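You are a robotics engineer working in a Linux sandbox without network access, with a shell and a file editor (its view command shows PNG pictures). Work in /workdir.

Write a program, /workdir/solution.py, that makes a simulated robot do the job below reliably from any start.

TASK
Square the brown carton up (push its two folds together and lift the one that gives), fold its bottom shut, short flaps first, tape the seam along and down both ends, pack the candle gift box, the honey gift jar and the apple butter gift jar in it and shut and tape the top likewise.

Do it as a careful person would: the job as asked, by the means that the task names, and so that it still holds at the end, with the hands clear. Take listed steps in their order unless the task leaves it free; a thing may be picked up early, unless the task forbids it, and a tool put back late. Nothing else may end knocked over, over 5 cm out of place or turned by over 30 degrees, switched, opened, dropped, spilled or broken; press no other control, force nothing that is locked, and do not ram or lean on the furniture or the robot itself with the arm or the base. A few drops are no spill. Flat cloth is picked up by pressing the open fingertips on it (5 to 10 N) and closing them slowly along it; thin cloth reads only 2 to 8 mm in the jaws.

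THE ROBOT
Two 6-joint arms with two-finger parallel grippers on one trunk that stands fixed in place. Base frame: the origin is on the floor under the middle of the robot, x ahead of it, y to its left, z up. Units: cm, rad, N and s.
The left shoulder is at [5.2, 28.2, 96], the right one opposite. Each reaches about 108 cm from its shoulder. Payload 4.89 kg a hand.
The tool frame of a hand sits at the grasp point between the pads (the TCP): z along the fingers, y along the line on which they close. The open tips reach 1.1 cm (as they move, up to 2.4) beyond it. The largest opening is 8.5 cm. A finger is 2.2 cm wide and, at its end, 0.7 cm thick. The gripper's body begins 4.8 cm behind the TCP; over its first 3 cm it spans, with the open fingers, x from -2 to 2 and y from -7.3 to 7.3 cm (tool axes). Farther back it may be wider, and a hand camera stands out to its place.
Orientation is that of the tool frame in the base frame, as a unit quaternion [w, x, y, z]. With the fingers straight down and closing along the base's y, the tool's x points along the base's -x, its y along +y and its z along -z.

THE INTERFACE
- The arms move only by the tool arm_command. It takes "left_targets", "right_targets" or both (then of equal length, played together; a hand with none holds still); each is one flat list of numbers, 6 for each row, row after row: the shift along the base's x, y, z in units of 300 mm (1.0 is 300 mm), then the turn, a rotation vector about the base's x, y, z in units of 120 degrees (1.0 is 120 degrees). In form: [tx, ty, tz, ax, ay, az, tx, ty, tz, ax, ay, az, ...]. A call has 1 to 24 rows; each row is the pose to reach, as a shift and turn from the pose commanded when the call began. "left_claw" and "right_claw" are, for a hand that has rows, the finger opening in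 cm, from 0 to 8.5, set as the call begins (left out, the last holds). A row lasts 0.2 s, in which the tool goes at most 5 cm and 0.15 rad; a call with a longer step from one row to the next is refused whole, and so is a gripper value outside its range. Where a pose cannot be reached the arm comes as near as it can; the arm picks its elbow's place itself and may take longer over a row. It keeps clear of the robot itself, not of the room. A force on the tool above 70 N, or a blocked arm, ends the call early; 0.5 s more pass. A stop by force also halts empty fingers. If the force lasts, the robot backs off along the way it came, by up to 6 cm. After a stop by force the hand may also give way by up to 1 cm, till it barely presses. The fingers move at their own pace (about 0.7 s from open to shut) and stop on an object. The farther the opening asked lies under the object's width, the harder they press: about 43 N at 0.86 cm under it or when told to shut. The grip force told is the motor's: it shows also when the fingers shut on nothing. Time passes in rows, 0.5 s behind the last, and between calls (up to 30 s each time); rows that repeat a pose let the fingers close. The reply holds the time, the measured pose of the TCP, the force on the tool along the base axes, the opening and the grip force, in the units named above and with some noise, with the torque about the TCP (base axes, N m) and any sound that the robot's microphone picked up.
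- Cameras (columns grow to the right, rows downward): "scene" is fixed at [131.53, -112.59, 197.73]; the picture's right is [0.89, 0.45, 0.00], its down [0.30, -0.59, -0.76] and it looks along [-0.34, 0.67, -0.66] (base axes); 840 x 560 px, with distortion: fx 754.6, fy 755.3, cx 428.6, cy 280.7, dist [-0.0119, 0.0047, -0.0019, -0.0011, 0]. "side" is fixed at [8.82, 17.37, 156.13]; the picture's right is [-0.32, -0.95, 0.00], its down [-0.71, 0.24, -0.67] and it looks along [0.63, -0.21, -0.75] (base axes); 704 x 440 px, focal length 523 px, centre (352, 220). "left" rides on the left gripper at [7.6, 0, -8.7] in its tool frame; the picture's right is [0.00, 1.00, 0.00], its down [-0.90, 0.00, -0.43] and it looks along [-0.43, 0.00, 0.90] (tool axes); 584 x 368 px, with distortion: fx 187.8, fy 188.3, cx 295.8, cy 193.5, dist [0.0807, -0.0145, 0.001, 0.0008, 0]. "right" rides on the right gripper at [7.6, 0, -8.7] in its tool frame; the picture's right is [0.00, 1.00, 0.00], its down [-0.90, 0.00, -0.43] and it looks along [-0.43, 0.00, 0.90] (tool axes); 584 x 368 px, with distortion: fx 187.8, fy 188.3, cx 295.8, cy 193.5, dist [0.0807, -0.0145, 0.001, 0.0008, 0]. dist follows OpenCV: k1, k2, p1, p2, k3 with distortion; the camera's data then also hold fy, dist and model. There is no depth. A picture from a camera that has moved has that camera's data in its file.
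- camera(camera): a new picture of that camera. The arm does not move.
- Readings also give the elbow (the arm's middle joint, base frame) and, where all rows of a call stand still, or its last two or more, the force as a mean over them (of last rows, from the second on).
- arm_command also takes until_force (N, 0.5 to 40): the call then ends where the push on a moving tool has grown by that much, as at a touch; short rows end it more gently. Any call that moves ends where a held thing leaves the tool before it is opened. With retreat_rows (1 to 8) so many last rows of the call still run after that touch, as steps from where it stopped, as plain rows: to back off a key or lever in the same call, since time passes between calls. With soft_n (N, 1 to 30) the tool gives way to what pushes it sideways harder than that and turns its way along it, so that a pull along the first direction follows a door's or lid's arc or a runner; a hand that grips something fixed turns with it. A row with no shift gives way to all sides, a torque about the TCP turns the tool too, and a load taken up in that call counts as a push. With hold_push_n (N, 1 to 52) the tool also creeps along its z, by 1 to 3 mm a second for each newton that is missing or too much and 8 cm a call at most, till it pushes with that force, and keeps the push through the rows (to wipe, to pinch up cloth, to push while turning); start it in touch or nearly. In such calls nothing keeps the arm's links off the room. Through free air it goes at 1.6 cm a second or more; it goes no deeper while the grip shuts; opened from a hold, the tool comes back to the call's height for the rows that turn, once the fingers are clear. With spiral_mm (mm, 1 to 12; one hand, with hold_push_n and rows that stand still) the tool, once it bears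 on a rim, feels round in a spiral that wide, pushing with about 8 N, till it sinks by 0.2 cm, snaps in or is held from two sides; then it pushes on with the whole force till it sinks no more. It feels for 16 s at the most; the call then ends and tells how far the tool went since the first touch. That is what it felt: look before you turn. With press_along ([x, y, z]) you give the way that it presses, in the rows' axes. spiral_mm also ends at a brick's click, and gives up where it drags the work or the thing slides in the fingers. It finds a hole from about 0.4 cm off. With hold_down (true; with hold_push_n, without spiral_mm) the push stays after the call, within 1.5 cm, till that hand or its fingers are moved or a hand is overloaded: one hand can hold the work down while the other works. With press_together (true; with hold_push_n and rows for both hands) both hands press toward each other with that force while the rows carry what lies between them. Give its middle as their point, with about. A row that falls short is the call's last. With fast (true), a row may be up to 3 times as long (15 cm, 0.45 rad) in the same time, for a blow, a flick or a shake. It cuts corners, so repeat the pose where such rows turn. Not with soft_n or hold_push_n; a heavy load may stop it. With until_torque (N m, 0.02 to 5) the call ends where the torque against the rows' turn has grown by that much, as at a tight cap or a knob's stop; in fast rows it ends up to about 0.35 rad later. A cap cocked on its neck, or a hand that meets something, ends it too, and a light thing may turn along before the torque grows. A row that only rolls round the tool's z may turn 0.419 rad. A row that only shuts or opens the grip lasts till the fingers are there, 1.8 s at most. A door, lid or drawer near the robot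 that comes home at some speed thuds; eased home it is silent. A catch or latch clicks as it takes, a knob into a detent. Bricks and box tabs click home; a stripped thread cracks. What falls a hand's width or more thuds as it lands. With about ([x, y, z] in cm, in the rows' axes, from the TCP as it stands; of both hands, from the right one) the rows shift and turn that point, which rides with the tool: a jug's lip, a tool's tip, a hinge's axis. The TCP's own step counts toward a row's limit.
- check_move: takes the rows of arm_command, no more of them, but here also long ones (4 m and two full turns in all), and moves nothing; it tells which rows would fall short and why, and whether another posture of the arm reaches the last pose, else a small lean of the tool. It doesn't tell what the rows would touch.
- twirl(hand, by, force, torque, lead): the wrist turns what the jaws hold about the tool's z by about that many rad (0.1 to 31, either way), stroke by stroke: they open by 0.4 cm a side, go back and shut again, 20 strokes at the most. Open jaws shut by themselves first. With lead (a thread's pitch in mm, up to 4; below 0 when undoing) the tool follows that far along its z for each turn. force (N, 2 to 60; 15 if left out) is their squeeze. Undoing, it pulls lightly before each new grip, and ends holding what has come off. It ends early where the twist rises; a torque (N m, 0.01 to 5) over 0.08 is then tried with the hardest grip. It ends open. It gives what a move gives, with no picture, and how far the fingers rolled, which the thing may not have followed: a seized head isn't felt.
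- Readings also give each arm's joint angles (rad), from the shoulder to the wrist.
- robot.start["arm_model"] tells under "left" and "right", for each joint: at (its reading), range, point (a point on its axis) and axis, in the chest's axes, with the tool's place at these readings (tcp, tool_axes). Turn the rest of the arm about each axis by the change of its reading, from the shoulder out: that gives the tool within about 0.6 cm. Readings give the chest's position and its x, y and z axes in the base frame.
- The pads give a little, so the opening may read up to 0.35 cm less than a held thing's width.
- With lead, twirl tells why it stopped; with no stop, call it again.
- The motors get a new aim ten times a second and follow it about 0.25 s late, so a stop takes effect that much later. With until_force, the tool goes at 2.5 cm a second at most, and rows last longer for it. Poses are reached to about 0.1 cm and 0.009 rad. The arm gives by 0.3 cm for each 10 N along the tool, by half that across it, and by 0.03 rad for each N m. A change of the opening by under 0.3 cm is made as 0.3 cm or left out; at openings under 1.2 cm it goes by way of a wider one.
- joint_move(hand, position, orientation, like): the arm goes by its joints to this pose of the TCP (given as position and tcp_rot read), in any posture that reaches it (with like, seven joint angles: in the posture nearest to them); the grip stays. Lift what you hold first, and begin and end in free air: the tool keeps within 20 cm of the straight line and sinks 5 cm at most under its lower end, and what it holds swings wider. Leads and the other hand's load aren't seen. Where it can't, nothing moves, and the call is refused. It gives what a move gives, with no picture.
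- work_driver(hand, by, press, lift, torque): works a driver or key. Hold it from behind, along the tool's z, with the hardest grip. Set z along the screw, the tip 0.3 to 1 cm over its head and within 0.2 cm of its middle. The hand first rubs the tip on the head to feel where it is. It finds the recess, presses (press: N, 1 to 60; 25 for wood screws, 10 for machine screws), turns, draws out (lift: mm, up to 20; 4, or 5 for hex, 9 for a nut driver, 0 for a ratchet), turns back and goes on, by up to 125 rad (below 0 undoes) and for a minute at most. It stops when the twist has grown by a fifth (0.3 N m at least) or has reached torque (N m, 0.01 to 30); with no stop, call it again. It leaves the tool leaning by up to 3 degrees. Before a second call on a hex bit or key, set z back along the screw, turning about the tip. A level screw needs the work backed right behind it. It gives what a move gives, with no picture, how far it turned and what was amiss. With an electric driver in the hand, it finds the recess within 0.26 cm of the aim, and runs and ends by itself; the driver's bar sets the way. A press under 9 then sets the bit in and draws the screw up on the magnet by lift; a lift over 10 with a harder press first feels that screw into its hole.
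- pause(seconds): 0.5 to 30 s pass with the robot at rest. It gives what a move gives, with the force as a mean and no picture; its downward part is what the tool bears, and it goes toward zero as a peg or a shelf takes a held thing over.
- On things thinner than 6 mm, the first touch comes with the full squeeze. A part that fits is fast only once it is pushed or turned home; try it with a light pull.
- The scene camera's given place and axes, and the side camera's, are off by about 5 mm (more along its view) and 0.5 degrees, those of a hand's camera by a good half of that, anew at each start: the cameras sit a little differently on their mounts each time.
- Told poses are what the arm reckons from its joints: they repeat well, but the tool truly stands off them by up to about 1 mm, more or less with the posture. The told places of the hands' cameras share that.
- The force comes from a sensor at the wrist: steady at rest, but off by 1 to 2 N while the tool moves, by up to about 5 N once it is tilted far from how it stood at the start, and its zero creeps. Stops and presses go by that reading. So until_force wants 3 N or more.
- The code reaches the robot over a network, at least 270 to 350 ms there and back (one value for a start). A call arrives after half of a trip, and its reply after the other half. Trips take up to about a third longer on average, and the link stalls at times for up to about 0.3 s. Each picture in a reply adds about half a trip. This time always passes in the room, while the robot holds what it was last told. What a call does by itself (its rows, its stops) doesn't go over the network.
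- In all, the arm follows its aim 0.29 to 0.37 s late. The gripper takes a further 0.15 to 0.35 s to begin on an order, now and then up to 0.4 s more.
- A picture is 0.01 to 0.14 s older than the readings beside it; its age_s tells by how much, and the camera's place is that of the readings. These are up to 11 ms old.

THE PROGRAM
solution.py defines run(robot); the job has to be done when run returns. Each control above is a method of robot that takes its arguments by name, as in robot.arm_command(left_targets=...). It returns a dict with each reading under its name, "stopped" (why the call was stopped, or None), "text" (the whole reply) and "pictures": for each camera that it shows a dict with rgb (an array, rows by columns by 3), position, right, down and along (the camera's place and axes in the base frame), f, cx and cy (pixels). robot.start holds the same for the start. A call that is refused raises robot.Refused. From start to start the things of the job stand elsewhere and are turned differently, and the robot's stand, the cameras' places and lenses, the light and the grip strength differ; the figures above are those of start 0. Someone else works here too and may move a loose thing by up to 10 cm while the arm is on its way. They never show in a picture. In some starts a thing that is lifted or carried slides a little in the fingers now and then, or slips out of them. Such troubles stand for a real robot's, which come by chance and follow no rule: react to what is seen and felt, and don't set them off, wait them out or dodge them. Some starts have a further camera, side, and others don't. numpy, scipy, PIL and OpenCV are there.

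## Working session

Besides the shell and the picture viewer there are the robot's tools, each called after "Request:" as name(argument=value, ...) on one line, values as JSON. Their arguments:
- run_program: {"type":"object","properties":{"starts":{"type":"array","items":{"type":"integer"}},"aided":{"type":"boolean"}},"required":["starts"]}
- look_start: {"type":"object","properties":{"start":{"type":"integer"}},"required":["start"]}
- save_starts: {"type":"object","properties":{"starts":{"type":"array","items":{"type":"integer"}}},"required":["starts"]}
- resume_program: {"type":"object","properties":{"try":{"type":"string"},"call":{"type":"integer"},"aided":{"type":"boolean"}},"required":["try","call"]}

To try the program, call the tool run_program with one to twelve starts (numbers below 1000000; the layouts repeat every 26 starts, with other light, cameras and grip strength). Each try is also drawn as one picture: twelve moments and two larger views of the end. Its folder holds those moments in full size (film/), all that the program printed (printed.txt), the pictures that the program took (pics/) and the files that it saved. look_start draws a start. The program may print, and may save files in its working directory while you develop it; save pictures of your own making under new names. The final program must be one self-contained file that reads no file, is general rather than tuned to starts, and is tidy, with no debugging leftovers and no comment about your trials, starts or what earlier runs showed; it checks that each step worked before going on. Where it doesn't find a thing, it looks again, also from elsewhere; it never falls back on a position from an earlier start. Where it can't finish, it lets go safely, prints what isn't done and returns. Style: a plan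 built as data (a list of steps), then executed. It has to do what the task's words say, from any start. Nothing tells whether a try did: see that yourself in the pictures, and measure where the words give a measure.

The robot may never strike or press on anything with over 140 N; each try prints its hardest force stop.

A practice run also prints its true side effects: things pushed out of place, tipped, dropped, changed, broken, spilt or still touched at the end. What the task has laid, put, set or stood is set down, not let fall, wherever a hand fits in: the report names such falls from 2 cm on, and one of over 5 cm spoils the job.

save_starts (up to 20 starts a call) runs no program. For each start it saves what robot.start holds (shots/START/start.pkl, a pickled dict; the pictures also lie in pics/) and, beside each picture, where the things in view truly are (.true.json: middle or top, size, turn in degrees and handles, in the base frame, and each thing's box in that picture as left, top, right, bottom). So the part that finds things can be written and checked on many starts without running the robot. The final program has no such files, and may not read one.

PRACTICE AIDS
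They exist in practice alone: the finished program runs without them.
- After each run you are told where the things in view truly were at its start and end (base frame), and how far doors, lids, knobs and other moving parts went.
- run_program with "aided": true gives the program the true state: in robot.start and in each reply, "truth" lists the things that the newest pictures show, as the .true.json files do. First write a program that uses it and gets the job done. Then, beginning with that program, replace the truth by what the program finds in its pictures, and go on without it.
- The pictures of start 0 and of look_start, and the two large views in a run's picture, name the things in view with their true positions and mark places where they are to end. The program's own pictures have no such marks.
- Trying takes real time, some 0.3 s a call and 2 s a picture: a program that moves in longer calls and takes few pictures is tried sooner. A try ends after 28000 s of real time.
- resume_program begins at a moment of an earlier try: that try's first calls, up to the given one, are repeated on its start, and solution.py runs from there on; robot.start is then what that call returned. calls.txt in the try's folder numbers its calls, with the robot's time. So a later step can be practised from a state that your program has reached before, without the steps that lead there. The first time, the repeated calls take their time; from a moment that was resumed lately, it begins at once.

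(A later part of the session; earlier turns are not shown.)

```bash
cd /workdir; cat src/3_sight* src/4_bench*
```

```text
# ---------------------------------------------------------------- seeing

TABLE_COLOUR = vec(103, 114, 135)
Part = namedtuple('Part', 'look points')
Kind = namedtuple('Kind', 'name shape period least extras bounds', defaults=((), ()))
Match = namedtuple('Match', 'kind spot extras score sound')

# How much a pixel of each colour speaks for or against its belonging to a thing.
LOOKS = {
    'carton': {'card': 1, 'amber': 1, 'table': -1},
    'candles': {'green': 1, 'table': -1, 'amber': -0.5, 'red': -0.5},
    'label': {'pale': 1, 'table': -1},
    'honey': {'amber': 1, 'gleam': 1, 'table': -1, 'green': -0.5},
    'apple butter': {'red': 1, 'table': -1, 'green': -0.5, 'card': -0.3},
    'red plastic': {'red': 1, 'table': -1, 'card': -0.5, 'amber': -0.3},
    'tape': {'amber': 1, 'table': -0.5, 'card': -0.5, 'red': 0.3},
    'held tape': {'amber': 1, 'table': -0.5, 'card': -0.3, 'red': -0.3},
    'shaded tape': {'amber': 1, 'card': 0.4, 'table': -1},
}


def colour_classes(rgb):
    """For each colour that matters, how surely each pixel has it. The table top serves as the white balance."""
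    pixels = rgb.astype(np.float32) + 4
    sample = pixels[::4, ::4].reshape(-1, 3)
    sample = sample[(sample[:, 2] > 1.1 * sample[:, 0]) & (sample[:, 1] > 40) & (sample[:, 1] < 215)]
    if len(sample) > 300:
        gain = TABLE_COLOUR / np.median(sample, axis=0)
        pixels *= np.clip(gain / gain[1], 0.9, 1.1).astype(np.float32)
    r, b = np.log(pixels[..., 0] / pixels[..., 1]), np.log(pixels[..., 2] / pixels[..., 1])
    lit = ramp(pixels.max(axis=2), 25, 50)
    red = ramp(r + 0.5 * np.minimum(b, 0), 0.22, 0.42) * lit
    amber = ramp(-b, 0.48, 0.64) * ramp(r, -0.08, -0.02) * (1 - red) * lit
    return {'red': red, 'amber': amber,
            'card': ramp(r - b, 0.2, 0.42) * ramp(r, 0.05, 0.13) * np.clip(1 - red - amber, 0, 1) * lit,
            'green': ramp(-r, 0.06, 0.16) * ramp(-b, -0.02, 0.1) * lit,
            'table': ramp(b - r, 0.0, 0.18) * ramp(b, 0.02, 0.08) * ramp(r, -0.27, -0.21) * ramp(-r, -0.08, 0.0) * lit,
            'pale': ramp(pixels.min(axis=2), 120, 160) * ramp(r - b, 0.0, 0.06) * ramp(b - r, -0.4, -0.3),
            'gleam': ramp(pixels[..., :2].min(axis=2), 205, 235) * ramp(-b, 0.12, 0.25) * (1 - amber),
            'blueness': b, 'light': pixels.mean(axis=2)}


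class View:
    """A picture, freed of its lens's distortion and sorted into colours."""

    def __init__(self, picture, bench, trust=1.0):
        self.eye, self.bench, self.trust = vec(*picture['position']), bench, trust
        self.axes = np.array([picture['right'], picture['down'], picture['along']], float)
        self.focal, self.centre = vec(picture['f'], picture.get('fy', picture['f'])), vec(picture['cx'], picture['cy'])
        lens = np.array([[self.focal[0], 0, self.centre[0]], [0, self.focal[1], self.centre[1]], [0, 0, 1]])
        rgb = cv2.undistort(np.ascontiguousarray(picture['rgb']), lens, vec(*picture.get('dist', [0] * 5)))
        self.colours, self.size, self.evidences = colour_classes(rgb), vec(*rgb.shape[1::-1]), {}

    def blanked(self, things):
        """The view without the colours of the pixels that these things cover."""
        shown = np.ones(self.colours['light'].shape, np.uint8)
        for pixels in map(self.project, things):
            pixels = pixels[np.abs(pixels).max(axis=1) < 3000]
            if len(pixels):
                cv2.fillConvexPoly(shown, cv2.convexHull(pixels.astype(np.int32)), 0)
        view = copy.copy(self)
        view.colours, view.evidences = {name: layer * shown for name, layer in self.colours.items()}, {}
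        return view

    def project(self, points):
        """Pixel places of points; those behind the camera land far outside the picture."""
        seen = (points - self.eye) @ self.axes.T
        return np.where(seen[..., 2:] > 1, seen[..., :2] / np.maximum(seen[..., 2:], 1) * self.focal + self.centre, -1e5)

    def on_level(self, pixels, z):
        """Where the rays through pixels meet a level plane; those that never do land far away."""
        rays = ((pixels - self.centre) / self.focal) @ self.axes[:2] + self.axes[2]
        return self.eye + rays * ((z - self.eye[2]) / np.minimum(rays[..., 2:], -1e-3))

    def sample(self, layer, points):
        """A layer of the picture, read at a grid of points."""
        pixels = self.project(points).astype(np.float32)
        return cv2.remap(layer, pixels[..., 0], pixels[..., 1], cv2.INTER_LINEAR)

    def evidence(self, look):
        """Each pixel's vote. Brown counts for the carton only where the table, not the floor, lies behind it."""
        if look not in self.evidences:
            votes = sum(weight * self.colours[colour] for colour, weight in LOOKS[look].items())
            if look == 'carton':
                pixels = np.dstack(np.meshgrid(np.arange(self.size[0]), np.arange(self.size[1])))
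                votes = np.where(self.bench.read(self.bench.plain, self.on_level(pixels, TABLE)), votes, np.minimum(votes, 0))
            self.evidences[look] = votes.astype(np.float32)
        return self.evidences[look]

    def outline(self, parts, border=2):
        """For each look of a shape: the pixels that it covers, and the votes there."""
        parts = [part for part in parts if part.look in LOOKS]
        corners = [self.project(part.points) for part in parts]
        if min(c.min() for c in corners) < -3000 or max(c.max() for c in corners) > 3000:
            return []
        low = np.maximum(np.vstack(corners).min(axis=0) - border, 0).astype(int)
        high = np.minimum(np.vstack(corners).max(axis=0) + border + 1, self.size).astype(int)
        if (high - low).min() < 4:
            return []
        masks = {}
        for part, points in zip(parts, corners):
            mask = masks.setdefault(part.look, np.zeros((high - low)[::-1], np.uint8))
            cv2.fillConvexPoly(mask, cv2.convexHull(np.round((points - low) * 16).astype(np.int32)), 255, cv2.LINE_AA, 4)
        return [(mask.astype(np.float32) / 255, self.evidence(look)[low[1]:high[1], low[0]:high[0]])
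                for look, mask in masks.items()]


def placed(shape, spot, extras=()):
    return [Part(part.look, spot.world(part.points)) for part in shape(*extras)]


def extent(match):
    return np.vstack([part.points for part in placed(match.kind.shape, match.spot, match.extras)])


def agreement(view, parts):
    """The shares of an outline that speak for it and against it, how much of its colour lies just outside, and its area."""
    depth = (parts[0].points.mean(axis=0) - view.eye) @ view.axes[2]
    width = int(np.clip(1.5 * view.focal[0] / max(depth, 1), 3, 25))
    layers = view.outline(parts, width + 1)
    area = sum(mask.sum() for mask, _ in layers)
    if area < 20:
        return vec(0, 0, 0, 0)
    whole = np.maximum.reduce([mask for mask, _ in layers])
    rim = cv2.dilate(whole, np.ones((2 * width + 1,) * 2, np.uint8)) - cv2.dilate(whole, np.ones((3, 3), np.uint8))
    return vec(sum((mask * np.maximum(votes, 0)).sum() for mask, votes in layers) / area,
               sum((mask * np.maximum(-votes, 0)).sum() for mask, votes in layers) / area,
               (rim * np.maximum(layers[0][1], 0)).sum() / (rim.sum() + 1e-6), area * (depth / view.focal[0]) ** 2)


def judge(views, kind, spot, extras):
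    """How well a thing at this spot agrees with the views in which anything of the spot is to be seen."""
    parts = placed(kind.shape, spot, extras)
    shares = np.array([agreement(view, parts) for view in views])
    weights = [view.trust * min(1.0, 4 * share[:2].sum()) + 1e-6 for view, share in zip(views, shares)]
    filled, missing, spilled, _ = np.average(shares, 0, weights)
    explained = sum(view.trust * share[3] * (share[0] - share[1] - share[2]) for view, share in zip(views, shares))
    return Match(kind, spot, extras, explained, filled - missing - spilled > max(kind.least, 0.45 * filled))


def fit(views, kind, spot, extras=None, stride=2.0, finest=0.06):
    """Slides, turns and adjusts a shape until its outline lies best on what the views show."""
    extras = kind.extras if extras is None else extras
    areas = [sum(mask.sum() for mask, _ in view.outline(placed(kind.shape, spot, extras))) for view in views]
    used = [(view, view.trust / area) for view, area in zip(views, areas) if area > 20]

    def score(state):
        parts = placed(kind.shape, spot.step(*state[:3]), state[3:])
        return sum(weight * float((mask * votes).sum()) for view, weight in used for mask, votes in view.outline(parts))

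    limits = [(-15, 15), (-15, 15), (-90, 90) if kind.period else (0, 0), *kind.bounds]
    state = climb(score, vec(0, 0, 0, *extras), (1, 1, 4, *[8] * len(extras)), limits, stride, finest)
    return judge(views, kind, spot.step(*state[:3]), tuple(state[3:]))


def best_of(matches):
    return max(matches, key=lambda match: (match.sound, match.score))


def search(views, kind, free, yaw=0.0):
    """The best fit of a thing anywhere on the free cells of the table, turned by half its period at the most."""
    def rank(match):
        return bool(bench.read(free & (bench.inset > -2), extent(match).mean(axis=0))), match.sound, match.score

    bench, parts = views[0].bench, kind.shape(*kind.extras)
    overhang = np.ptp(np.vstack([part.points for part in parts])[:, 0]) / 4
    allowed = free & (bench.inset > np.where(bench.ground < 0, -overhang, -2))
    centres = [part.points.mean(axis=0) for part in parts[:2] if part.look == parts[0].look]
    cells = Bench.CELLS + UP * centres[0][2]
    votes = sum(view.trust * view.sample(np.maximum(view.evidence(parts[0].look), 0), cells) for view in views)
    votes = cv2.GaussianBlur(votes * allowed, (0, 0), np.ptp(parts[0].points, axis=0)[:2].min() / 3)
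    rough = []
    for _ in range(5):
        peak = cells[np.unravel_index(votes.argmax(), votes.shape)]
        votes[np.linalg.norm(cells - peak, axis=2) < 6] = 0
        for centre in centres:
            seeds = [Spot(*peak[:2], yaw + wrap(turn, kind.period or 360)).step(*-centre[:2]) for turn in range(0, kind.period or 1, 12)]
            rough.append(fit(views, kind, max(seeds, key=lambda seed: judge(views, kind, seed, kind.extras).score), finest=0.9))
    best = max(rough, key=rank)
    match = fit(views, kind, best.spot, best.extras, stride=1.0)
    return match._replace(sound=all(rank(match)[:2]))


# ---------------------------------------------------------------- the shapes of the things

def block(us, vs, zs):
    return np.array(list(itertools.product(us, vs, zs)), float)


def drum(u, v, radius, zs):
    return np.array([(u + radius * cos(a), v + radius * sin(a), z) for a in range(0, 360, 20) for z in zs])


def rigid(*parts):
    return lambda: parts


def tube_shape(angle):
    """The carton lying on a long wall, its end walls at this angle to the table."""
    base = block((-END, END), (-HALF_TUBE, HALF_TUBE), (0,))
    return [Part('carton', np.vstack([base, base + vec(2 * HALF_WIDTH * cos(angle), 0, 2 * HALF_WIDTH * sin(angle) + 2 * BOARD)]))]


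def standing_shape(hinge, short_left, short_right, long_near, long_far):
    """The carton standing, with the upper flaps hinged at this height and folded inward by these angles."""
    parts = [Part('carton', block((-END, END), (-SIDE, SIDE), (0.4, hinge)))]
    for sign, short, long in ((-1, short_left, long_near), (1, short_right, long_far)):
        parts.append(Part('carton', np.vstack([block((sign * (END - r * sin(short)),), (-7.3, 7.3), (hinge - 0.3 + r * cos(short),))
                                               for r in (0, FLAP)])))
        parts.append(Part('carton', np.vstack([block((-10.9, 10.9), (sign * (SIDE - r * sin(long)),), (hinge + r * cos(long),))
                                               for r in (0, FLAP)])))
    return parts


def standing_carton(hinge):
    return Kind('carton', partial(standing_shape, hinge), 180, 0.33, (0, 0, 0, 0), [(-70, 90)] * 4)


# The heights of the upper hinges of the standing carton.
BOTTOM_HINGE, TOP_HINGE = 18.45, 11.2
FLAT = Kind('carton', rigid(Part('carton', block((-HALF_FLAT, HALF_FLAT), (-HALF_TUBE, HALF_TUBE), (0, 1.0)))), 180, 0.45)
TUBE = Kind('carton', tube_shape, 180, 0.33, (85,), [(2, 105)])
LYING = Kind('carton', rigid(Part('carton', block((-END, END), (-HALF_TUBE, WALL / 2 + BOARD), (0, 2 * SIDE)))), 180, 0.3)
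BOTTOM_UP, UPRIGHT = standing_carton(BOTTOM_HINGE), standing_carton(TOP_HINGE)

JAR_RADIUS, JAR_HEIGHT = 2.65, 6.0
JAR = drum(0, 0, JAR_RADIUS, (0.3, JAR_HEIGHT))
CANDLES = Kind('candle gift box', rigid(Part('candles', block((-6, 6), (-2.4, 2.4), (0, 3.2))),
                                        Part('label', block((-5, 5), (-1.5, 1.5), (3.2,)))), 180, 0.18)
HONEY = Kind('honey gift jar', rigid(Part('honey', JAR)), 0, 0.18)
APPLE_BUTTER = Kind('apple butter gift jar', rigid(Part('apple butter', JAR)), 0, 0.18)


def landings(kind):
    """The ways in which a gift may lie after a fall. A jar on its side heads for its lid."""
    if kind is CANDLES:
        return [kind]
    look, pieces = kind.shape()[0].look, (drum(0, 0, JAR_RADIUS, (0.2, 4.4)), drum(0, 0, 2.2, (4.4, JAR_HEIGHT)))
    lying = (Part(look, points[:, ::-1] + (-JAR_HEIGHT / 2, 0, JAR_RADIUS)) for points in pieces)
    return [kind, kind._replace(shape=rigid(*lying), period=360)]


# The tape gun: its x runs from the middle of the handle toward the roller, its z away from its side plate.
GUN_HALF_WIDTH, ROLL, ROLLER, ROLLER_RADIUS = 2.9, vec(12.7, 2.9, 0), vec(23.35, -3.45, 0), 1.25
HUB = Part('red plastic', drum(*ROLL[:2], 3.8, (2.4,)))
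HANDLE = Part('red plastic', block((-6.2, 6.9), (-1.0, 1.0), (-1.6, 1.6)))
TAPE = Part('tape', drum(*ROLL[:2], 5.65, (-2.4, 2.4)))
NOSE = Part('unseen', drum(*ROLLER[:2], 1.3, (-GUN_HALF_WIDTH, GUN_HALF_WIDTH)))


def gun_rest(roll, pitch):
    """The gun's frame over its spot, when it is rolled about its handle and its front is raised."""
    R = spin(vec(0, -1, 0), pitch) @ spin(vec(1, 0, 0), roll)
    lowest = min((part.points @ R[2]).min() for part in (HANDLE, TAPE, NOSE))
    return Pose(vec(ROLL[0] - ROLL @ R[0], 0, -lowest), R)


def resting_gun(rest, least, *parts):
    """The gun on the table, with the parts that are in sight then."""
    return Kind('tape gun', rigid(*(Part(part.look, rest.p + part.points @ rest.R.T) for part in parts)), 360, least)


def beside_plate(part):
    return part.points[part.points[:, 1] > ROLL[1]] * vec(1, 1, -1)


ON_PLATE, ON_NOSE = gun_rest(0, 0), gun_rest(-90, -51.6)
GUN = resting_gun(ON_PLATE, 0.33, HUB, HANDLE, TAPE, NOSE)
GUN_PLATE_UP = resting_gun(gun_rest(180, 0), 0.25, HANDLE._replace(points=np.minimum(HANDLE.points, 4.5)),
                           HUB._replace(points=beside_plate(HUB)), Part('shaded tape', beside_plate(TAPE)), NOSE)
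GUN_ON_EDGE = resting_gun(gun_rest(-90, 23), 0.25, HANDLE, TAPE, NOSE._replace(look='shaded tape'))
GUN_ON_NOSE = resting_gun(ON_NOSE, 0.25, HANDLE, TAPE, NOSE._replace(look='shaded tape'))
GUNS = (GUN, GUN_PLATE_UP, GUN_ON_EDGE, GUN_ON_NOSE)


# ---------------------------------------------------------------- the table and what stands on it

def disc(radius):
    return cv2.getStructuringElement(cv2.MORPH_ELLIPSE, (2 * round(radius) + 1,) * 2)


def depth_inside(mask):
    return cv2.distanceTransform(mask.astype(np.uint8), cv2.DIST_L2, 5)


class Bench:
    """A map of the table in cells of 1 cm, with the height of everything known to stand on it."""
    CORNER = vec(-40, -160)
    CELLS = np.dstack([*np.meshgrid(np.arange(230) + CORNER[0], np.arange(290) + CORNER[1]), np.full((290, 230), TABLE)])
    NEAR = np.linalg.norm(CELLS[..., :2], axis=2) < 140
    TALL = 28.0

    def __init__(self):
        self.top = self.plain = np.zeros(self.CELLS.shape[:2], bool)
        self.inset = self.bare = np.zeros(self.top.shape, np.float32)
        self.ground = np.zeros(self.top.shape, np.float32)
        self.things, self.roofs = {}, {}

    def read(self, layer, points):
        cells = np.clip(np.round(points[..., :2] - self.CORNER), 0, vec(*layer.shape[::-1]) - 1).astype(int)
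        return layer[cells[..., 1], cells[..., 0]]

    def footprint(self, points):
        mask = np.zeros(self.top.shape, np.uint8)
        cv2.fillConvexPoly(mask, cv2.convexHull(np.round(points[:, :2] - self.CORNER).astype(np.int32)), 1)
        return mask.astype(bool)

    def find_top(self, views):
        """Takes the outline of the table from the large stretches of its colour."""
        def votes(colour):
            return sum(view.trust * view.sample(view.colours[colour], self.CELLS) for view in views)

        self.bare = votes('table')
        seen = (self.bare > np.maximum(0.25, 0.6 * (votes('card') + votes('red')))).astype(np.uint8)
        _, labels, stats, _ = cv2.connectedComponentsWithStats(cv2.morphologyEx(seen, cv2.MORPH_OPEN, disc(3)))
        large = 1 + np.flatnonzero(stats[1:, cv2.CC_STAT_AREA] > 700)
        if not len(large):
            raise Trouble('the table is not in sight')
        self.top = self.footprint(self.CELLS[np.isin(labels, large)])
        self.inset = depth_inside(self.top) - depth_inside(~self.top)
        self.plain = self.inset > 1

    def slope_over(self, points):
        """The heights of an unknown thing that covers these points: it rises steeply from its edge before the robot."""
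        corners = cv2.approxPolyDP(cv2.convexHull(points[:, :2].astype(np.float32)), 1.5, True)[:, 0]
        inward = (np.roll(corners, -1, axis=0) - corners) @ np.array([[0, 1], [-1, 0]])
        front = np.argmax(np.linalg.norm(inward, axis=1) * ((inward * corners).sum(axis=1) > 0))
        depth = (self.CELLS[..., :2] - corners[front]) @ unit(inward[front])
        return np.where(self.footprint(points), np.maximum(2 + 2 * depth, 2), -40)

    def find_obstacles(self):
        """Whatever hides the table and is none of the job's things counts as tall, and so does all behind the table."""
        hidden = (self.inset > 1) & (self.bare < 0.25)
        for points in self.things.values():
            hidden &= depth_inside(~self.footprint(points)) > 4
        count, labels = cv2.connectedComponents(cv2.morphologyEx(hidden.astype(np.uint8), cv2.MORPH_OPEN, disc(2)))
        behind = np.any([self.read(self.top, self.CELLS * share) for share in np.linspace(0.3, 1, 36)], axis=0)
        behind = cv2.morphologyEx((behind & (self.inset <= 1)).astype(np.uint8), cv2.MORPH_OPEN, disc(3)) > 0
        slopes = [self.slope_over(self.CELLS[labels == label]) for label in range(1, count)]
        self.ground = np.minimum(np.max([np.where(behind, 2 + 2 * depth_inside(behind), -40), *slopes], axis=0), self.TALL)
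        self.plain = (self.inset > 1) & (depth_inside(labels == 0) > 1)
        self.roofs = {}

    def note(self, name, points):
        """Keeps where a thing is, by points that span it; with no points, forgets it."""
        self.things.pop(name, None)
        if points is not None:
            self.things[name] = points
        self.roofs = {}

    def heights(self, without=()):
        heights = np.where((self.inset > -3) & ('table' not in without), np.maximum(self.ground, 0), self.ground).astype(np.float32)
        for name, points in self.things.items():
            if name not in without:
                heights[self.footprint(points)] = points[:, 2].max() - TABLE
        return heights

    def headroom(self, balls, without=()):
        """The least room between these balls and anything under or beside them."""
        if without not in self.roofs:
            heights = self.heights(without)
            self.roofs[without] = np.array([cv2.dilate(heights, disc(radius)) for radius in range(0, 13, 2)])
        radii = np.arange(0, 13, 2)[:, None]
        roofs = np.array([self.read(roof, balls) for roof in self.roofs[without]])
        above = balls[:, 2] - TABLE - roofs
        distance = np.hypot(np.maximum(radii - 1, 0), np.maximum(above, 0)) + np.minimum(above, 0) * (radii == 0)
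        return float((distance.min(axis=0) - balls[:, 3]).min())
```

```bash
cd /workdir; cat src/5_eyes* src/8a_gifts*
```

```text
# ---------------------------------------------------------------- finding the things

GOODS = (CANDLES, HONEY, APPLE_BUTTER)
# From how high, and from how far short of each quarter of the table, it is surveyed.
SURVEYS = ((46, 15), (50, 28), (36, 10))


def printed_end(views, spot):
    """The flat carton's spot, heading for the end with the printed wall: that is the fold which can rise."""
    grid = np.dstack([*np.meshgrid(np.arange(2, 14, 0.15), np.arange(-4.5, 4.5, 0.15)), np.full((60, 80), 1.2)])

    def roughness(way):
        total = 0.0
        for view in views:
            light, card = (view.sample(view.colours[name], way.world(grid)) for name in ('light', 'card'))
            shown = cv2.erode(cv2.blur(card, (9, 9)), disc(4)) > 0.6
            total += float((np.abs(light - cv2.blur(light, (9, 9))) / (light + 10))[shown].sum()) / max(shown.sum(), 1000)
        return total

    return max((spot, spot.step(yaw=180)), key=roughness)


class Eyes:
    """Finds the things in pictures and keeps where they are."""

    def __init__(self, robot, arms, bench):
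        self.robot, self.arms, self.bench = robot, arms, bench
        self.fixed = [camera for camera in robot.start['pictures'] if camera not in HANDS]
        self.known, self.views = {}, []

    def take(self, *cameras):
        return [View(self.robot.camera(camera=camera)['pictures'][camera], self.bench, 1.0 if camera in HANDS else 0.3)
                for camera in cameras]

    def look_over(self, hand, place, height):
        """Pictures of a place from two points above it."""
        return [view for short, higher in ((12, 8), (0, 0))
                for view in self.look_from({hand: overlook(hand, place - short * outward(hand, place), height + higher)})]

    def look_from(self, goals):
        """Pictures by the hands from these poses, one after the other if the arms would be in each other's way."""
        goals = {hand: self.arms.raised(hand, pose) for hand, pose in goals.items()}
        if len(goals) > 1 and self.arms.free_route(goals) is None:
            return [view for hand, pose in goals.items() for view in self.look_from({hand: pose})]
        self.arms.travel(goals, dict.fromkeys(goals, 8.5))
        return self.take(*goals)

    def only_for(self, name, views):
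        """The views without the other things, whose colours could be taken for those of a small thing."""
        others = [points for other, points in self.bench.things.items() if other != name]
        return views if name == 'carton' else [view.blanked(others) for view in views]

    def keep(self, match):
        self.known[match.kind.name] = match
        self.bench.note(match.kind.name, extent(match))

    def expect(self, kind, spot, extras=None):
        """Notes where a thing should be now that it has been handled."""
        self.keep(Match(kind, spot, kind.extras if extras is None else extras, 0.0, False))

    def spot(self, kind):
        return self.known[kind.name].spot

    def astray(self, kind):
        """Whether a thing has been in a hand since it was last seen on the table."""
        return kind.name not in self.bench.things

    def survey(self, height, short):
        """Pictures of the whole table: of each quarter by a free hand, and by the fixed cameras."""
        cells = Bench.CELLS[self.bench.top & Bench.NEAR]
        along = np.linalg.svd(cells - cells.mean(axis=0), full_matrices=False)[2][0]
        quarters = [part.mean(axis=0) for part in np.array_split(cells[np.argsort(cells @ along * along[1])], 4)]
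        views = []
        for right, left in ((0, 2), (1, 3)):
            views += self.look_from({hand: overlook(hand, quarters[index] - short * outward(hand, quarters[index]), height)
                                     for hand, index in (('left', left), ('right', right)) if not self.arms.held[hand]})
        return views + self.take(*self.fixed)

    def searches(self, views, kinds):
        """The best fit for each form of a thing, wherever no other thing is known to be."""
        name, free = kinds[0].name, Bench.NEAR.copy()
        for other, points in self.bench.things.items():
            if other != name:
                free &= depth_inside(~self.bench.footprint(points)) > 1.5
        yaw = self.known[name].spot.yaw if name in self.known else 0.0
        return [search(views, kind, free, yaw) for kind in kinds]

    def seek(self, views, *kinds):
        """Looks for a thing anywhere in the views, and tells whether it is found."""
        match = best_of(self.searches(self.only_for(kinds[0].name, views), kinds))
        if match.sound:
            self.keep(match)
        return match.sound

    def hunt(self, *kinds):
        """Finds a thing that is not where it was: over the place where a hand lost it, or else by surveys."""
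        name = kinds[0].name
        if name in self.arms.lost and self.seek(self.look_over(*self.arms.lost[name], 42) + self.take(*self.fixed), *kinds):
            return
        if not any(self.seek(self.survey(*survey), *kinds) for survey in SURVEYS):
            raise Trouble(f'the {name} is not to be found')

    def take_stock(self):
        """Maps the table and finds all that the job needs."""
        views = self.take(*HANDS, *self.fixed)
        self.bench.find_top(views)
        self.bench.find_obstacles()
        for survey in SURVEYS:
            views += self.survey(*survey)
            self.bench.find_top(views)
            missing = [kind.name for kind in (FLAT, GUN, *GOODS) if not self.seek(views, kind)]
            if not missing:
                self.bench.find_obstacles()
                self.expect(FLAT, printed_end(views, self.spot(FLAT)))
                return
        raise Trouble('not found: ' + ', '.join(missing))

    def sees_tape(self, spot, top):
        """Whether the last look from both ends shows a strip, unlike the card beside it, all along and down both ends."""
        def contrast(view, track):
            grid = spot.world([[(u, v, z) for v in (-1, 0, 1, -5.5, -4.5, -3.5, 3.5, 4.5, 5.5)] for u, z in track])
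            layers = view.sample(view.colours['blueness'], grid), np.log(view.sample(view.colours['light'], grid) + 1)
            return sum(np.abs(np.median(layer[:, :3], axis=1) - np.median(layer[:, 3:], axis=1)) for layer in layers)

        seam = np.max([contrast(view, [(u, top) for u in range(-10, 11, 2)]) for view in self.views], axis=0)
        tabs = [contrast(view, [(side * END, top - down) for down in (1.5, 2.5, 3.5)]) for view, side in zip(self.views, (-1, 1))]
        print('   tape', seam.min().round(2), np.min(tabs, axis=1).round(2))
        return min(seam.min(), np.min(tabs)) > 0.15

    def inspect(self, look, *kinds, tolerance=3.0):
        """Sees a thing in the near views that `look` takes of its last known place, and follows it if it has moved."""
        for _ in range(4):
            before = self.known[kinds[0].name]
            views = self.views = self.only_for(kinds[0].name, look(before))
            match = best_of([fit(views, kind, before.spot, before.extras if kind is before.kind else None) for kind in kinds])
            if match.kind is not kinds[0]:
                match = best_of([match, *self.searches(views, kinds)])
            if match.sound:
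                self.keep(match)
                if match.spot.near(before.spot, tolerance, 12) and match.kind is before.kind:
                    return match
            elif not self.seek(views + self.take(*self.fixed), *kinds):
                self.hunt(*kinds)
        raise Trouble(f'the {kinds[0].name} is not to be seen as it should be')


# ---------------------------------------------------------------- handling the gifts

# Ways to turn a lying jar up: the side of the hand's camera, the hand's lean toward the lid, and the turn.
UPENDINGS = ((1, 35, 90), (1, 20, 82), (1, 5, 67), (-1, 50, 90), (-1, 30, 70), (1, 0, 0), (-1, 0, 0))


def jar_pose(spot, side, lean, turn):
    """The hand on a jar that rests on the table with its lid raised by this turn."""
    R = leaning(-spot.u, lean - turn)
    return Pose(spot.at(z=JAR_RADIUS * cos(turn) + JAR_HEIGHT / 2 * sin(turn)) - 0.6 * R[:, 2], R if side > 0 else camera_over(R))


class Gifts:
    """Moves gifts out of the way, and packs them."""

    def __init__(self, arms, eyes, planner, carton):
        self.arms, self.eyes, self.planner, self.carton = arms, eyes, planner, carton

    def grasps(self, kind, spot):
        how = HANDLING[kind.name]
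        ways = [heading(spot.yaw + turn) for turn in range(0, 360, kind.period or 20)]
        return [Pose(spot.at(z=how.height) - way * how.offset, frame(-UP, way)) for way in ways]

    def ease(self, hand, kind, pose):
        """The room that a hand has at a grasp, with a slight liking for its camera on the robot's side."""
        margins = self.planner.margins([Station({hand: pose}), Station({hand: moved(pose, UP * 10)})], ('table', kind.name))
        return min(margins.min(), 5.0) - 0.5 * pose.R[:, 0] @ outward(hand, pose.p)

    def best_grasp(self, hand, kind, spot):
        return max(self.grasps(kind, spot), key=partial(self.ease, hand, kind))

    def look_before_grasp(self, hand, kind, match):
        return self.eyes.look_from({hand: moved(self.best_grasp(hand, kind, match.spot), UP * 10)})

    def pick(self, hand, kind):
        """Takes a gift from above."""
        arms, how = self.arms, HANDLING[kind.name]
        arms.travel({other: aside(other) for other in HANDS if other != hand})
        spot = self.eyes.inspect(partial(self.look_before_grasp, hand, kind), kind, tolerance=2.0).spot
        grasp = max(self.grasps(kind, spot), key=lambda pose: pose.R[:, 0] @ arms.aim[hand].R[:, 0])
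        arms.move({hand: moved(grasp, UP * 7)})
        for height in (3, 0):
            arms.approach({hand: moved(grasp, UP * height)})
            near = fit(self.eyes.take(hand), kind, spot, stride=1.0)
            if not (near.sound and near.spot.near(spot, 1.2, 15)):
                raise Trouble(f'the {kind.name} is no longer under the hand')
        arms.grip(hand, kind, how.width - 0.45, how.width, [(how.offset + x, 0, how.height - 2.7, 3.0) for x in (2.7 - how.radius, how.radius - 2.7)])
        arms.shift(hand, UP * 3, step=1.5)

    def set_down(self, hand, kind, pose, height):
        self.arms.travel({hand: moved(pose, UP * height)})
        self.lower(hand, kind, pose, height)

    def lower(self, hand, kind, pose, height):
        """Lowers a gift until it stands, lets go only then, and rises again."""
        arms = self.arms
        if not arms.move({hand: moved(pose, -UP * 1.5)}, step=0.5, until=4.0) or arms.aim[hand].p[2] > pose.p[2] + 2.4:
            raise Trouble(f'the {kind.name} did not come to stand')
        arms.release(hand, HANDLING[kind.name].width + 0.9)
        arms.move({hand: moved(pose, UP * max(height, 9))}, step=2.0)

    def put_on_table(self, hand, kind, place):
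        spots = [Spot(*place[:2], yaw) for yaw in range(0, 180, 30 if kind.period else 180)]
        pose, spot = max(((self.best_grasp(hand, kind, spot), spot) for spot in spots), key=lambda pair: self.ease(hand, kind, pair[0]))
        self.set_down(hand, kind, pose, 3)
        self.eyes.expect(kind, spot)

    def put_down_held(self):
        for hand, kind in self.arms.held.items():
            if kind and kind.name in HANDLING:
                place = self.planner.parking(kind, hand)
                self.put_on_table(hand, kind, self.eyes.spot(kind).p if place is None else place)

    def hands_for(self, kind):
        """The hands that can take a gift where it is; the left one first, unless it is short of room."""
        eases = {hand: min(self.ease(hand, kind, self.best_grasp(hand, kind, self.eyes.spot(kind))), 1.5) for hand in HANDS}
        if max(eases.values()) < -2:
            raise Trouble(f'no hand can get at the {kind.name}')
        return sorted((hand for hand in HANDS if eases[hand] >= -2), key=lambda hand: -eases[hand])

    def stand_up(self, kind, spot):
        """Takes a jar that lies on its side and sets it on a free place, turned up as far as there is room for."""
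        def ease(hand, pose):
            stations = [Station({hand: pose}), Station({hand: moved(pose, UP * 4 - pose.R[:, 2] * 5)})]
            return min(*self.planner.margins(stations, ('table', kind.name)), 2.0, self.planner.margins(stations, (kind.name,))[0] * 4)

        def worth(choice):
            hand, (side, lean, turn) = choice
            return 2 * ease(hand, jar_pose(spot, side, lean, 0)) + turn / 90

        arms, width = self.arms, HANDLING[kind.name].width
        hand, (side, lean, turn) = max(itertools.product(HANDS, UPENDINGS), key=worth)
        taken, place = jar_pose(spot, side, lean, 0), self.planner.parking(kind, hand)
        if ease(hand, taken) < -1 or place is None:
            raise Trouble(f'there is no room to stand the {kind.name} up')
        stood = max((jar_pose(Spot(*place[:2], yaw), side, lean, turn) for yaw in range(0, 360, 20)),
                    key=lambda pose: ease(hand, pose) + 0.1 * room(hand, pose))
        arms.travel({hand: moved(taken, UP * 4 - taken.R[:, 2] * 5)}, {hand: 8.5})
        arms.approach({hand: taken})
        arms.grip(hand, kind, width - 0.6, width, [(0, 0, 0.6, 4.0)])
        arms.shift(hand, UP * 4, step=1.5)
        self.set_down(hand, kind, stood, 3)
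        self.eyes.expect(kind, Spot(*place[:2]))
        arms.lose(hand, kind)

    def recover(self, kind):
        """Finds a gift that a hand has lost, sees how it lies, and stands it up if it is a jar on its side."""
        eyes, kinds = self.eyes, landings(kind)
        for _ in range(3) if kind.name in self.arms.lost else ():
            eyes.hunt(*kinds)
            hand, match = self.hands_for(kind)[0], eyes.known[kind.name]
            if not eyes.seek(eyes.look_over(hand, match.spot.p, 22) + self.look_before_grasp(hand, kind, match), *kinds):
                raise Trouble(f'the {kind.name} is not to be seen where it fell')
            if eyes.known[kind.name].kind is kind:
                return
            self.stand_up(kind, eyes.spot(kind))

    def set_aside(self, kind):
        for hand in self.hands_for(kind):
            place = self.planner.parking(kind, hand)
            if place is not None:
                self.pick(hand, kind)
                self.put_on_table(hand, kind, place)
                if not self.eyes.inspect(lambda _: self.eyes.look_from({hand: self.arms.aim[hand]}), kind).spot.near(Spot(*place[:2]), 2.5):
                    raise Trouble(f'the {kind.name} is not where it was put')
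                return
        raise Trouble(f'there is no free place for the {kind.name}')

    def clear_the_way(self):
        """Sets aside the gifts that stand where the carton and the hands will be."""
        for kind in sorted(GOODS, key=lambda kind: -norm(self.eyes.spot(kind).p - self.planner.work.p)):
            self.recover(kind)
            if self.planner.in_the_way(kind):
                self.set_aside(kind)

    def look_inside(self, hand, kind, spot):
        """How far a gift in the carton lies from its place there; None if it is not in the carton."""
        how = HANDLING[kind.name]
        views = self.eyes.look_from({hand: moved(packed_pose(spot, kind.name), UP * OVER_FLAPS)})
        floor = self.eyes.bench.footprint(spot.world(block((-9.5, 9.5), (-6, 6), (0,))))
        match = search(views, kind._replace(least=how.shown), floor, spot.yaw + 90)
        return match.spot.p - spot.at(how.place[0], how.place[1] - how.offset) if match.sound else None

    def reseat(self, hand, kind, spot, off):
        """Lifts a gift that has slipped into the carton near its place, and sets it down properly."""
        arms, how, pose = self.arms, HANDLING[kind.name], packed_pose(spot, kind.name)
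        arms.move({hand: moved(pose, off + UP * 9)}, claws={hand: how.width + 1.6})
        arms.approach({hand: moved(pose, off - UP * 0.3)})
        arms.grip(hand, kind, how.width - 0.45, how.width, ())
        arms.move({hand: moved(pose, off + UP * 4)}, {hand: moved(pose, UP * 4)})
        self.lower(hand, kind, pose, OVER_FLAPS)

    def pack(self, kind):
        spot, hand = self.carton.settle(UPRIGHT).spot, self.hands_for(kind)[0]
        off = self.look_inside(hand, kind, spot) if self.eyes.astray(kind) else None
        if off is None:
            self.recover(kind)
            hand = self.hands_for(kind)[0]
            self.pick(hand, kind)
            self.set_down(hand, kind, packed_pose(spot, kind.name), OVER_FLAPS)
        elif self.arms.lost.pop(kind.name, None) and norm(off) < 2.5:
            self.reseat(hand, kind, spot, off)
        if self.look_inside(hand, kind, spot) is None:
            raise Trouble(f'the {kind.name} is not to be seen in the carton')
```

```bash
cd /workdir; cat src/6_poses* src/9_plan*
```

```text
# ---------------------------------------------------------------- where the hands go at the carton
# A spot is the middle of the carton's footprint. The left hand works on its -u end and its +v side.

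def at_ends(spot):
    return ('left', -spot.u), ('right', spot.u)


def at_sides(spot):
    return ('left', spot.v), ('right', -spot.v)


def watch_poses(match):
    """Both hands looking at the carton from its ends, or as nearly so as the arms allow."""
    if match.kind is FLAT:
        return {hand: overlook(hand, match.spot.p + vec(0, side, 0), 30) for hand, side in (('left', 17), ('right', -17))}
    top = extent(match)[:, 2].max() - TABLE
    spot = Spot(*match.spot.p[:2], np.clip(wrap(match.spot.yaw + 65, 180), -40, 35) - 65)
    return {hand: within_reach(hand, Pose(spot.at(z=max(top, 15) + 7) + out * 19, leaning(-out, 28))) for hand, out in at_ends(spot)}


def slide_poses(spot, way, reach):
    """Shut fingertips on the flat carton, on either side of its middle."""
    line = spot.step(yaw=way)
    return {hand: touching(line.at(z=1.3) + out * reach, UP, leaning(-out, 12), 0) for hand, out in at_ends(line)}


def heel_pose(spot, lean, gap=0.0):
    """The left fingers at the foot of the fold that stays on the table."""
    R = leaning(spot.u, lean)
    return Pose(spot.at(-HALF_LENGTH - gap, 0, 0.05 + 2.5 * sin(lean)) - R @ vec(-1.1, 0, tip_reach(5)), R)


def fold_pose(spot, angle, press=0.0, depth=1.6):
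    """The right fingers against the fold that rises, with the end walls at this angle to the table."""
    lean = float(np.interp(angle, [60, 85, 105, 115], [0, 25, 45, 55]))
    R, normal = leaning(-spot.u, -lean), spot.u * cos(lean) + UP * sin(lean)
    fold = spot.at(HALF_LENGTH + 2 * HALF_WIDTH * cos(angle), 0, BOARD + 2 * HALF_WIDTH * sin(angle))
    fold += normal * (BOARD * max(sin(angle - lean), sin(lean)) - press)
    return Pose(fold - R @ vec(-1.1, 0, tip_reach(5) - depth), R)


CLAMP_CLAWS = {'left': 6.0, 'right': 0.0}


def clamp_poses(spot, height, share, gap):
    """The hands against the end walls, part way through a quarter turn: the left one drives, the right is the pivot."""
    rolls = {'left': 45 - 90 * share, 'right': 44 - 44 * share}
    return {hand: touching(spot.at(z=height) + out * (END + gap), out,
                           frame(-out * cos(60) - spin(spot.u, rolls[hand]) @ UP * sin(60), out), CLAMP_CLAWS[hand])
            for hand, out in at_ends(spot)}


def flap_pose(hinge, out, angle, radius, lean, opening, gap):
    """Fingertips on the outside of a flap that is folded inward by this angle."""
    along, normal = UP * cos(angle) - out * sin(angle), out * cos(angle) + UP * sin(angle)
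    R = leaning(-out, lean)
    if angle < -lean:
        return Pose(hinge + along * FLAP + R @ vec(1.45 + gap, 0, 2.0 - tip_reach(opening)), R)
    return touching(hinge + along * radius + normal * (BOARD + gap), normal, R, opening)


def short_flap_poses(spot, hinge, angle, gap=0.0):
    return {hand: flap_pose(spot.at(z=hinge - 0.05) + out * HALF_LENGTH, out, angle, 5.5 - max(angle, 0) / 145, 22, 3, gap)
            for hand, out in at_ends(spot)}


def long_flap_poses(spot, hinge, angle, gap=0.0):
    lean = 25 if hinge == TOP_HINGE else float(np.interp(angle, [0, 40], [12, 25]))
    return {hand: flap_pose(spot.at(z=hinge + 0.15) + out * HALF_WIDTH, out, angle, 5.5 - max(angle, 0) / 100, lean, 6, gap)
            for hand, out in at_sides(spot)}


def spread_poses(spot, angle, gap=0.0):
    """Fingertips on the insides of the long top flaps, which are folded outward by this angle."""
    poses = {}
    for (hand, out), (_, end) in zip(at_sides(spot), at_ends(spot)):
        along, normal = UP * cos(angle) + out * sin(angle), UP * sin(angle) - out * cos(angle)
        point = spot.at(z=TOP_HINGE + 0.1) + out * HALF_WIDTH + end * 4 + along * 5.8 + normal * gap
        poses[hand] = touching(point, normal, frame(-UP, out), 3)
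    return poses


def straddle(spot, hinge, angle):
    """The pose and opening in which the left hand holds both long flaps at this angle, a finger on each."""
    opening = min(8.5, 2 * (HALF_WIDTH - 5.6 * sin(angle) + BOARD * cos(angle)))
    return touching(spot.at(-3, 0, hinge + 5.6 * cos(angle) + BOARD * sin(angle)), UP, leaning(spot.u, 25), opening), opening


def pin_pose(spot, top):
    """The left fingertips on the shut carton, beside the tape and out of the gun's way."""
    return touching(spot.at(-4, 5.8, top), UP, frame(spot.u * 1.19 - spot.v * 1.43 - UP, spot.v), 0)


# The hand in the gun's frame, as it is meant to hold it.
GUN_GRIP = Pose(vec(3.5, 0, 0.4), frame(vec(1, 0, -1), vec(1, 0, 1)))


def gun_load(grip):
    """The gun as balls in the frame of the hand."""
    return [(*(vec(u, v, 0) - grip.p) @ grip.R, radius)
            for u, v, radius in ((-4.5, 0, 2.4), (*ROLL[:2], 5.8), (18.5, -1, 3.2), (22.5, -2.8, 3.0))]


def gun_grip_pose(kind, spot, grip=GUN_GRIP):
    rest = ON_NOSE if kind is GUN_ON_NOSE else ON_PLATE
    return Pose(spot.world(rest.p + rest.R @ grip.p), spot.axes.T @ rest.R @ grip.R)


def roller_pose(spot, u, z, facing, press, lean, grip=GUN_GRIP):
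    """The right hand bearing with the gun's roller on the point (u, z) of a face, allowing for how the grip gives.

    The face looks toward +u at 0 and up at 90. The gun hangs straight down at a lean of 0.
    """
    normal, along = spot.u * cos(facing) + UP * sin(facing), spot.u * sin(lean) - UP * cos(lean)
    across, lever = cross(-spot.v, along), ROLLER[0] - grip.p[0]
    give = press * (0.04 * along * (along @ normal) + 3e-4 * lever ** 2 * across * (across @ normal))
    axes = np.column_stack([along, across, -spot.v])
    origin = spot.at(u, 0, z) + normal * ROLLER_RADIUS - give - axes @ ROLLER
    return Pose(origin + axes @ grip.p, axes @ grip.R)


# How each gift is held: its width, the TCP's place on it, its radius. How it is packed: the TCP's place in the carton,
# the tool's tilt, and the least share of it that shows its colour there.
Handling = namedtuple('Handling', 'width offset height radius place tilt shown')
HANDLING = {CANDLES.name: Handling(4.8, 2.0, 3.2, 6.5, (5.2, 2.0, 1.3), 14, 0.06),
            HONEY.name: Handling(5.35, 0.0, 5.3, 2.7, (-0.6, 3.3, 0.4), 0, 0.45),
            APPLE_BUTTER.name: Handling(5.35, 0.0, 5.3, 2.7, (-0.6, -3.3, 0.4), 0, 0.45)}
OVER_FLAPS = TOP_HINGE + FLAP + 2


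def packed_pose(spot, name):
    how = HANDLING[name]
    return Pose(spot.at(*how.place) + UP * how.height, spin(-spot.v, how.tilt) @ frame(-UP, -spot.v * np.sign(how.place[1])))


# ---------------------------------------------------------------- choosing where to work

Station = namedtuple('Station', 'poses load', defaults=((),))


def squaring_stations(flat):
    spot = flat.step(-HALF_WIDTH)
    return [Station({'left': heel_pose(spot, 0, 1.5), 'right': fold_pose(spot, 0, -1.5, 0.3)}),
            Station({'left': heel_pose(spot, 38, 0.5), 'right': fold_pose(spot, 105)}),
            Station({'right': fold_pose(spot, 135)})]


def carrying_stations(flat, work):
    return [Station(clamp_poses(flat.step(-HALF_WIDTH).toward(work, share), SIDE, 0, gap))
            for share, gap in ((0, 3), (0, 0), (0.3, 0), (0.6, 0))]


def making_stations(spot):
    stations = [Station(clamp_poses(spot, *place))
                for place in ((SIDE, 0, 3), (HALF_TUBE, 0, 3), (13, 0.25, 0), (16, 0.45, 0), (HALF_TUBE, 1, 3), (6, 1, 3))]
    for hinge, wide in ((BOTTOM_HINGE, 0), (TOP_HINGE, -55)):
        top = hinge + 0.4
        stations += [Station(short_flap_poses(spot, hinge, angle, gap)) for angle, gap in ((0, 3), (140, 0))]
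        stations += [Station(lifted(long_flap_poses(spot, hinge, angle, gap), height))
                     for angle, gap, height in ((wide, 2, 0), (wide, 2, 5), (90, 0, 0))]
        stations += [Station({'left': straddle(spot, hinge, 90)[0], 'right': roller_pose(spot, *place)}, gun_load(GUN_GRIP))
                     for place in ((END + 4, top - 6, 0, 0, 0), (3, top, 90, 0, 0))]
        stations += [Station({'left': pin_pose(spot, top), 'right': roller_pose(spot, *place)}, gun_load(GUN_GRIP))
                     for place in ((-4, top, 90, 0, 20), (-END, top - 1, 180, 0, 56), (-END - 3, top - 6, 180, 0, 50))]
    stations += [Station(spread_poses(spot, angle)) for angle in (0, 80)]
    stations += [Station(lifted(clamp_poses(spot, height, share, 5.5), 8)) for height in (SIDE, HALF_TUBE) for share in (0, 1)]
    return stations + [Station({hand: packed_pose(spot, kind.name)}) for kind in GOODS for hand in HANDS]


def carpet(spot, half_u, half_v):
    """Small balls that cover a rectangle on the table."""
    points = spot.world(block(np.linspace(-half_u, half_u, 11), np.linspace(-half_v, half_v, 8), (1,)))
    return np.column_stack([points, np.full(len(points), 0.5)])


def bodies(station):
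    return [body(hand, joints(hand, pose)[0], station.load if hand == 'right' else ())[1] for hand, pose in station.poses.items()]


class Planner:
    """Chooses where the carton is squared and made up, and where gifts that are in the way wait meanwhile."""
    MOVABLE = ('table', 'carton', *HANDLING)

    def __init__(self, eyes, bench):
        self.eyes, self.bench = eyes, bench
        self.square = self.work = self.busy = None

    def margins(self, stations, without=MOVABLE):
        """For each station the least room: to the joints' limits, between the arms, and to what is on the table."""
        margins = []
        for station in stations:
            balls = bodies(station)
            gaps = [arm_gap(one[:ARM_BALLS], other) for one, other in itertools.permutations(balls, 2)]
            margins.append(min(self.bench.headroom(np.vstack(balls), without), *gaps,
                               *(room(hand, pose) for hand, pose in station.poses.items())))
        return np.array(margins)

    def support(self, spot, half_u, half_v):
        return self.bench.read(self.bench.inset, spot.world(block((-half_u, half_u), (-half_v, half_v), (0,)))).min()

    def squaring_margins(self, flat):
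        return np.append(self.margins(squaring_stations(flat) + carrying_stations(flat, self.work)),
                         [self.support(flat, HALF_FLAT + 2, 4), self.support(flat, HALF_FLAT, HALF_TUBE) + 5,
                          self.bench.headroom(carpet(flat, HALF_FLAT, HALF_TUBE), self.MOVABLE) + 1])

    def making_margins(self, spot):
        return np.append(self.margins(making_stations(spot)),
                         [self.support(spot, END, SIDE), self.bench.headroom(carpet(spot, END, 16), self.MOVABLE)])

    def slide_route(self, start, goal):
        """The spots through which the flat carton passes, turning on the way or at its end, and the room round it."""
        routes = [[start.toward(goal, share) for share in np.linspace(0, 1, 9)]]
        shifted = Spot(*goal.p[:2], start.yaw)
        routes.append([a.toward(b, share) for a, b in ((start, shifted), (shifted, goal)) for share in np.linspace(0, 1, 5)])
        rooms = [min(3.0, *(self.bench.headroom(carpet(spot, HALF_FLAT, HALF_TUBE), self.MOVABLE) for spot in route[2:]))
                 for route in routes]
        return routes[int(np.argmax(rooms))], max(rooms)

    def best_spot(self, worth, start):
        """Starts from the best few of some spots that face the robot, on the way from the start to before its chest."""
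        def improved(seed):
            return seed.step(*climb(lambda state: worth(seed.step(*state)), vec(0, 0, 0), (1, 1, 3), [(-40, 40)] * 3, 4, 1))

        seeds = [Spot(*start.toward(Spot(60, -5), share).p[:2], yaw) for share in (0, 0.3, 0.6, 0.9) for yaw in (-45, -65, -85)]
        return max(map(improved, sorted(seeds, key=worth)[-4:]), key=worth)

    def choose(self):
        flat = self.eyes.spot(FLAT)

        def ease(margins):
            return -float((np.maximum(4 - margins, 0) ** 2).sum())

        def squaring_worth(spot):
            return (ease(np.append(self.squaring_margins(spot), self.slide_route(flat, spot)[1] + 1))
                    - 0.1 * norm(spot.p - flat.p) - 0.03 * abs(wrap(spot.yaw - flat.yaw)))

        self.work = self.best_spot(lambda spot: ease(self.making_margins(spot)) - 0.1 * norm(spot.p - flat.p), flat)
        self.square = flat if self.squaring_margins(flat).min() >= 2 else self.best_spot(squaring_worth, flat)
        if min(self.squaring_margins(self.square).min(), self.making_margins(self.work).min()) < 0:
            raise Trouble('there is no place on the table where the arms can work on the carton')
        stations = squaring_stations(self.square) + carrying_stations(self.square, self.work) + making_stations(self.work)
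        balls = [ball for station in stations for ball in bodies(station)]
        balls += [carpet(spot, HALF_FLAT, HALF_TUBE) for spot in self.slide_route(flat, self.square)[0]]
        balls += [carpet(self.square.step(-HALF_WIDTH).toward(self.work, share), END + 4, 16) for share in (0, 0.5, 1)]
        balls = np.vstack(balls)
        self.busy = balls[balls[:, 2] - balls[:, 3] < TABLE + 12]

    def elbow_room(self, places, radius):
        """The room between gifts at these places and all that moves while the carton is made up."""
        beside = np.linalg.norm(places[:, None, :2] - self.busy[None, :, :2], axis=2) - radius
        return (np.hypot(np.maximum(beside, 0), np.maximum(self.busy[:, 2] - TABLE - JAR_HEIGHT, 0)) - self.busy[:, 3]).min(axis=1)

    def in_the_way(self, kind):
        return self.elbow_room(self.eyes.spot(kind).p[None], HANDLING[kind.name].radius)[0] < 2.5

    def parking(self, kind, hand):
        """The nearest free place that is out of the way and within this hand's reach, if there is one."""
        radius, heights = HANDLING[kind.name].radius, self.bench.heights(('table', kind.name))
        free = (self.bench.inset > radius + 3) & (depth_inside(heights <= 0) > radius + 7)
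        places = Bench.CELLS[::2, ::2][free[::2, ::2]]
        places = places[self.elbow_room(places, radius) > 4.5]
        for place in sorted(places, key=lambda place: norm(place - self.eyes.spot(kind).p)):
            if self.margins([Station({hand: Pose(place + UP * 4, leaning(outward(hand, place), 0))})], ('table', kind.name))[0] > 3:
                return place
        return None


# ---------------------------------------------------------------- the job

Step = namedtuple('Step', 'what do')
TRIES = 5


class Job:
    def __init__(self, robot):
        self.bench = Bench()
        self.arms = Arms(robot, self.bench)
        self.eyes = Eyes(robot, self.arms, self.bench)
        self.planner = Planner(self.eyes, self.bench)
        self.carton = Carton(self.arms, self.eyes, self.planner)
        self.gifts = Gifts(self.arms, self.eyes, self.planner, self.carton)
        self.gun = TapeGun(self.arms, self.eyes, self.planner)
        self.taper = Taper(self.arms, self.eyes, self.carton, self.gun)

    def plan(self):
        carton, gifts, taper = self.carton, self.gifts, self.taper
        return [Step('find the things', self.eyes.take_stock),
                Step('choose where to work', self.planner.choose),
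                Step('clear the way', gifts.clear_the_way),
                Step('square the carton', carton.square),
                Step('turn it bottom up', partial(carton.turn, TUBE, BOTTOM_UP, (SIDE, HALF_TUBE))),
                Step('fold the short bottom flaps', partial(carton.fold_short_flaps, BOTTOM_UP, BOTTOM_HINGE)),
                Step('fold the long bottom flaps', partial(carton.fold_long_flaps, BOTTOM_UP, BOTTOM_HINGE, 0)),
                Step('tape the bottom', partial(taper.tape, BOTTOM_UP, BOTTOM_HINGE)),
                Step('lay the carton on its side', partial(carton.turn, BOTTOM_UP, LYING, (HALF_TUBE, SIDE))),
                Step('stand it on its bottom', partial(carton.turn, LYING, UPRIGHT, (SIDE, 6.3))),
                Step('spread the long top flaps', carton.spread_flaps),
                *(Step(f'pack the {kind.name}', partial(gifts.pack, kind)) for kind in GOODS),
                Step('fold the short top flaps', partial(carton.fold_short_flaps, UPRIGHT, TOP_HINGE)),
                Step('fold the long top flaps', partial(carton.fold_long_flaps, UPRIGHT, TOP_HINGE, -55)),
                Step('tape the top', partial(taper.tape, UPRIGHT, TOP_HINGE)),
                Step('leave the tape gun in order', self.gun.tidy),
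                Step('take the hands away', partial(self.arms.travel, {hand: aside(hand) for hand in HANDS}))]

    def let_go(self):
        """Gets the hands clear, and sets down whatever they hold."""
        for action in (*(partial(self.arms.back_off, hand) for hand in HANDS), self.gun.put_back, self.gifts.put_down_held):
            try:
                action()
            except Trouble as trouble:
                print(f'letting go: {trouble}')

    def attempt(self, step):
        for _ in range(TRIES):
            try:
                step.do()
                return True
            except Trouble as trouble:
                print(f'{step.what}: {trouble}')
                self.let_go()
        return False


def run(robot):
    job = Job(robot)
    plan = job.plan()
    for index, step in enumerate(plan):
        if not job.attempt(step):
            print('Not done: ' + '; '.join(left.what for left in plan[index:]))
            return
    print('The carton is packed and taped.')
```

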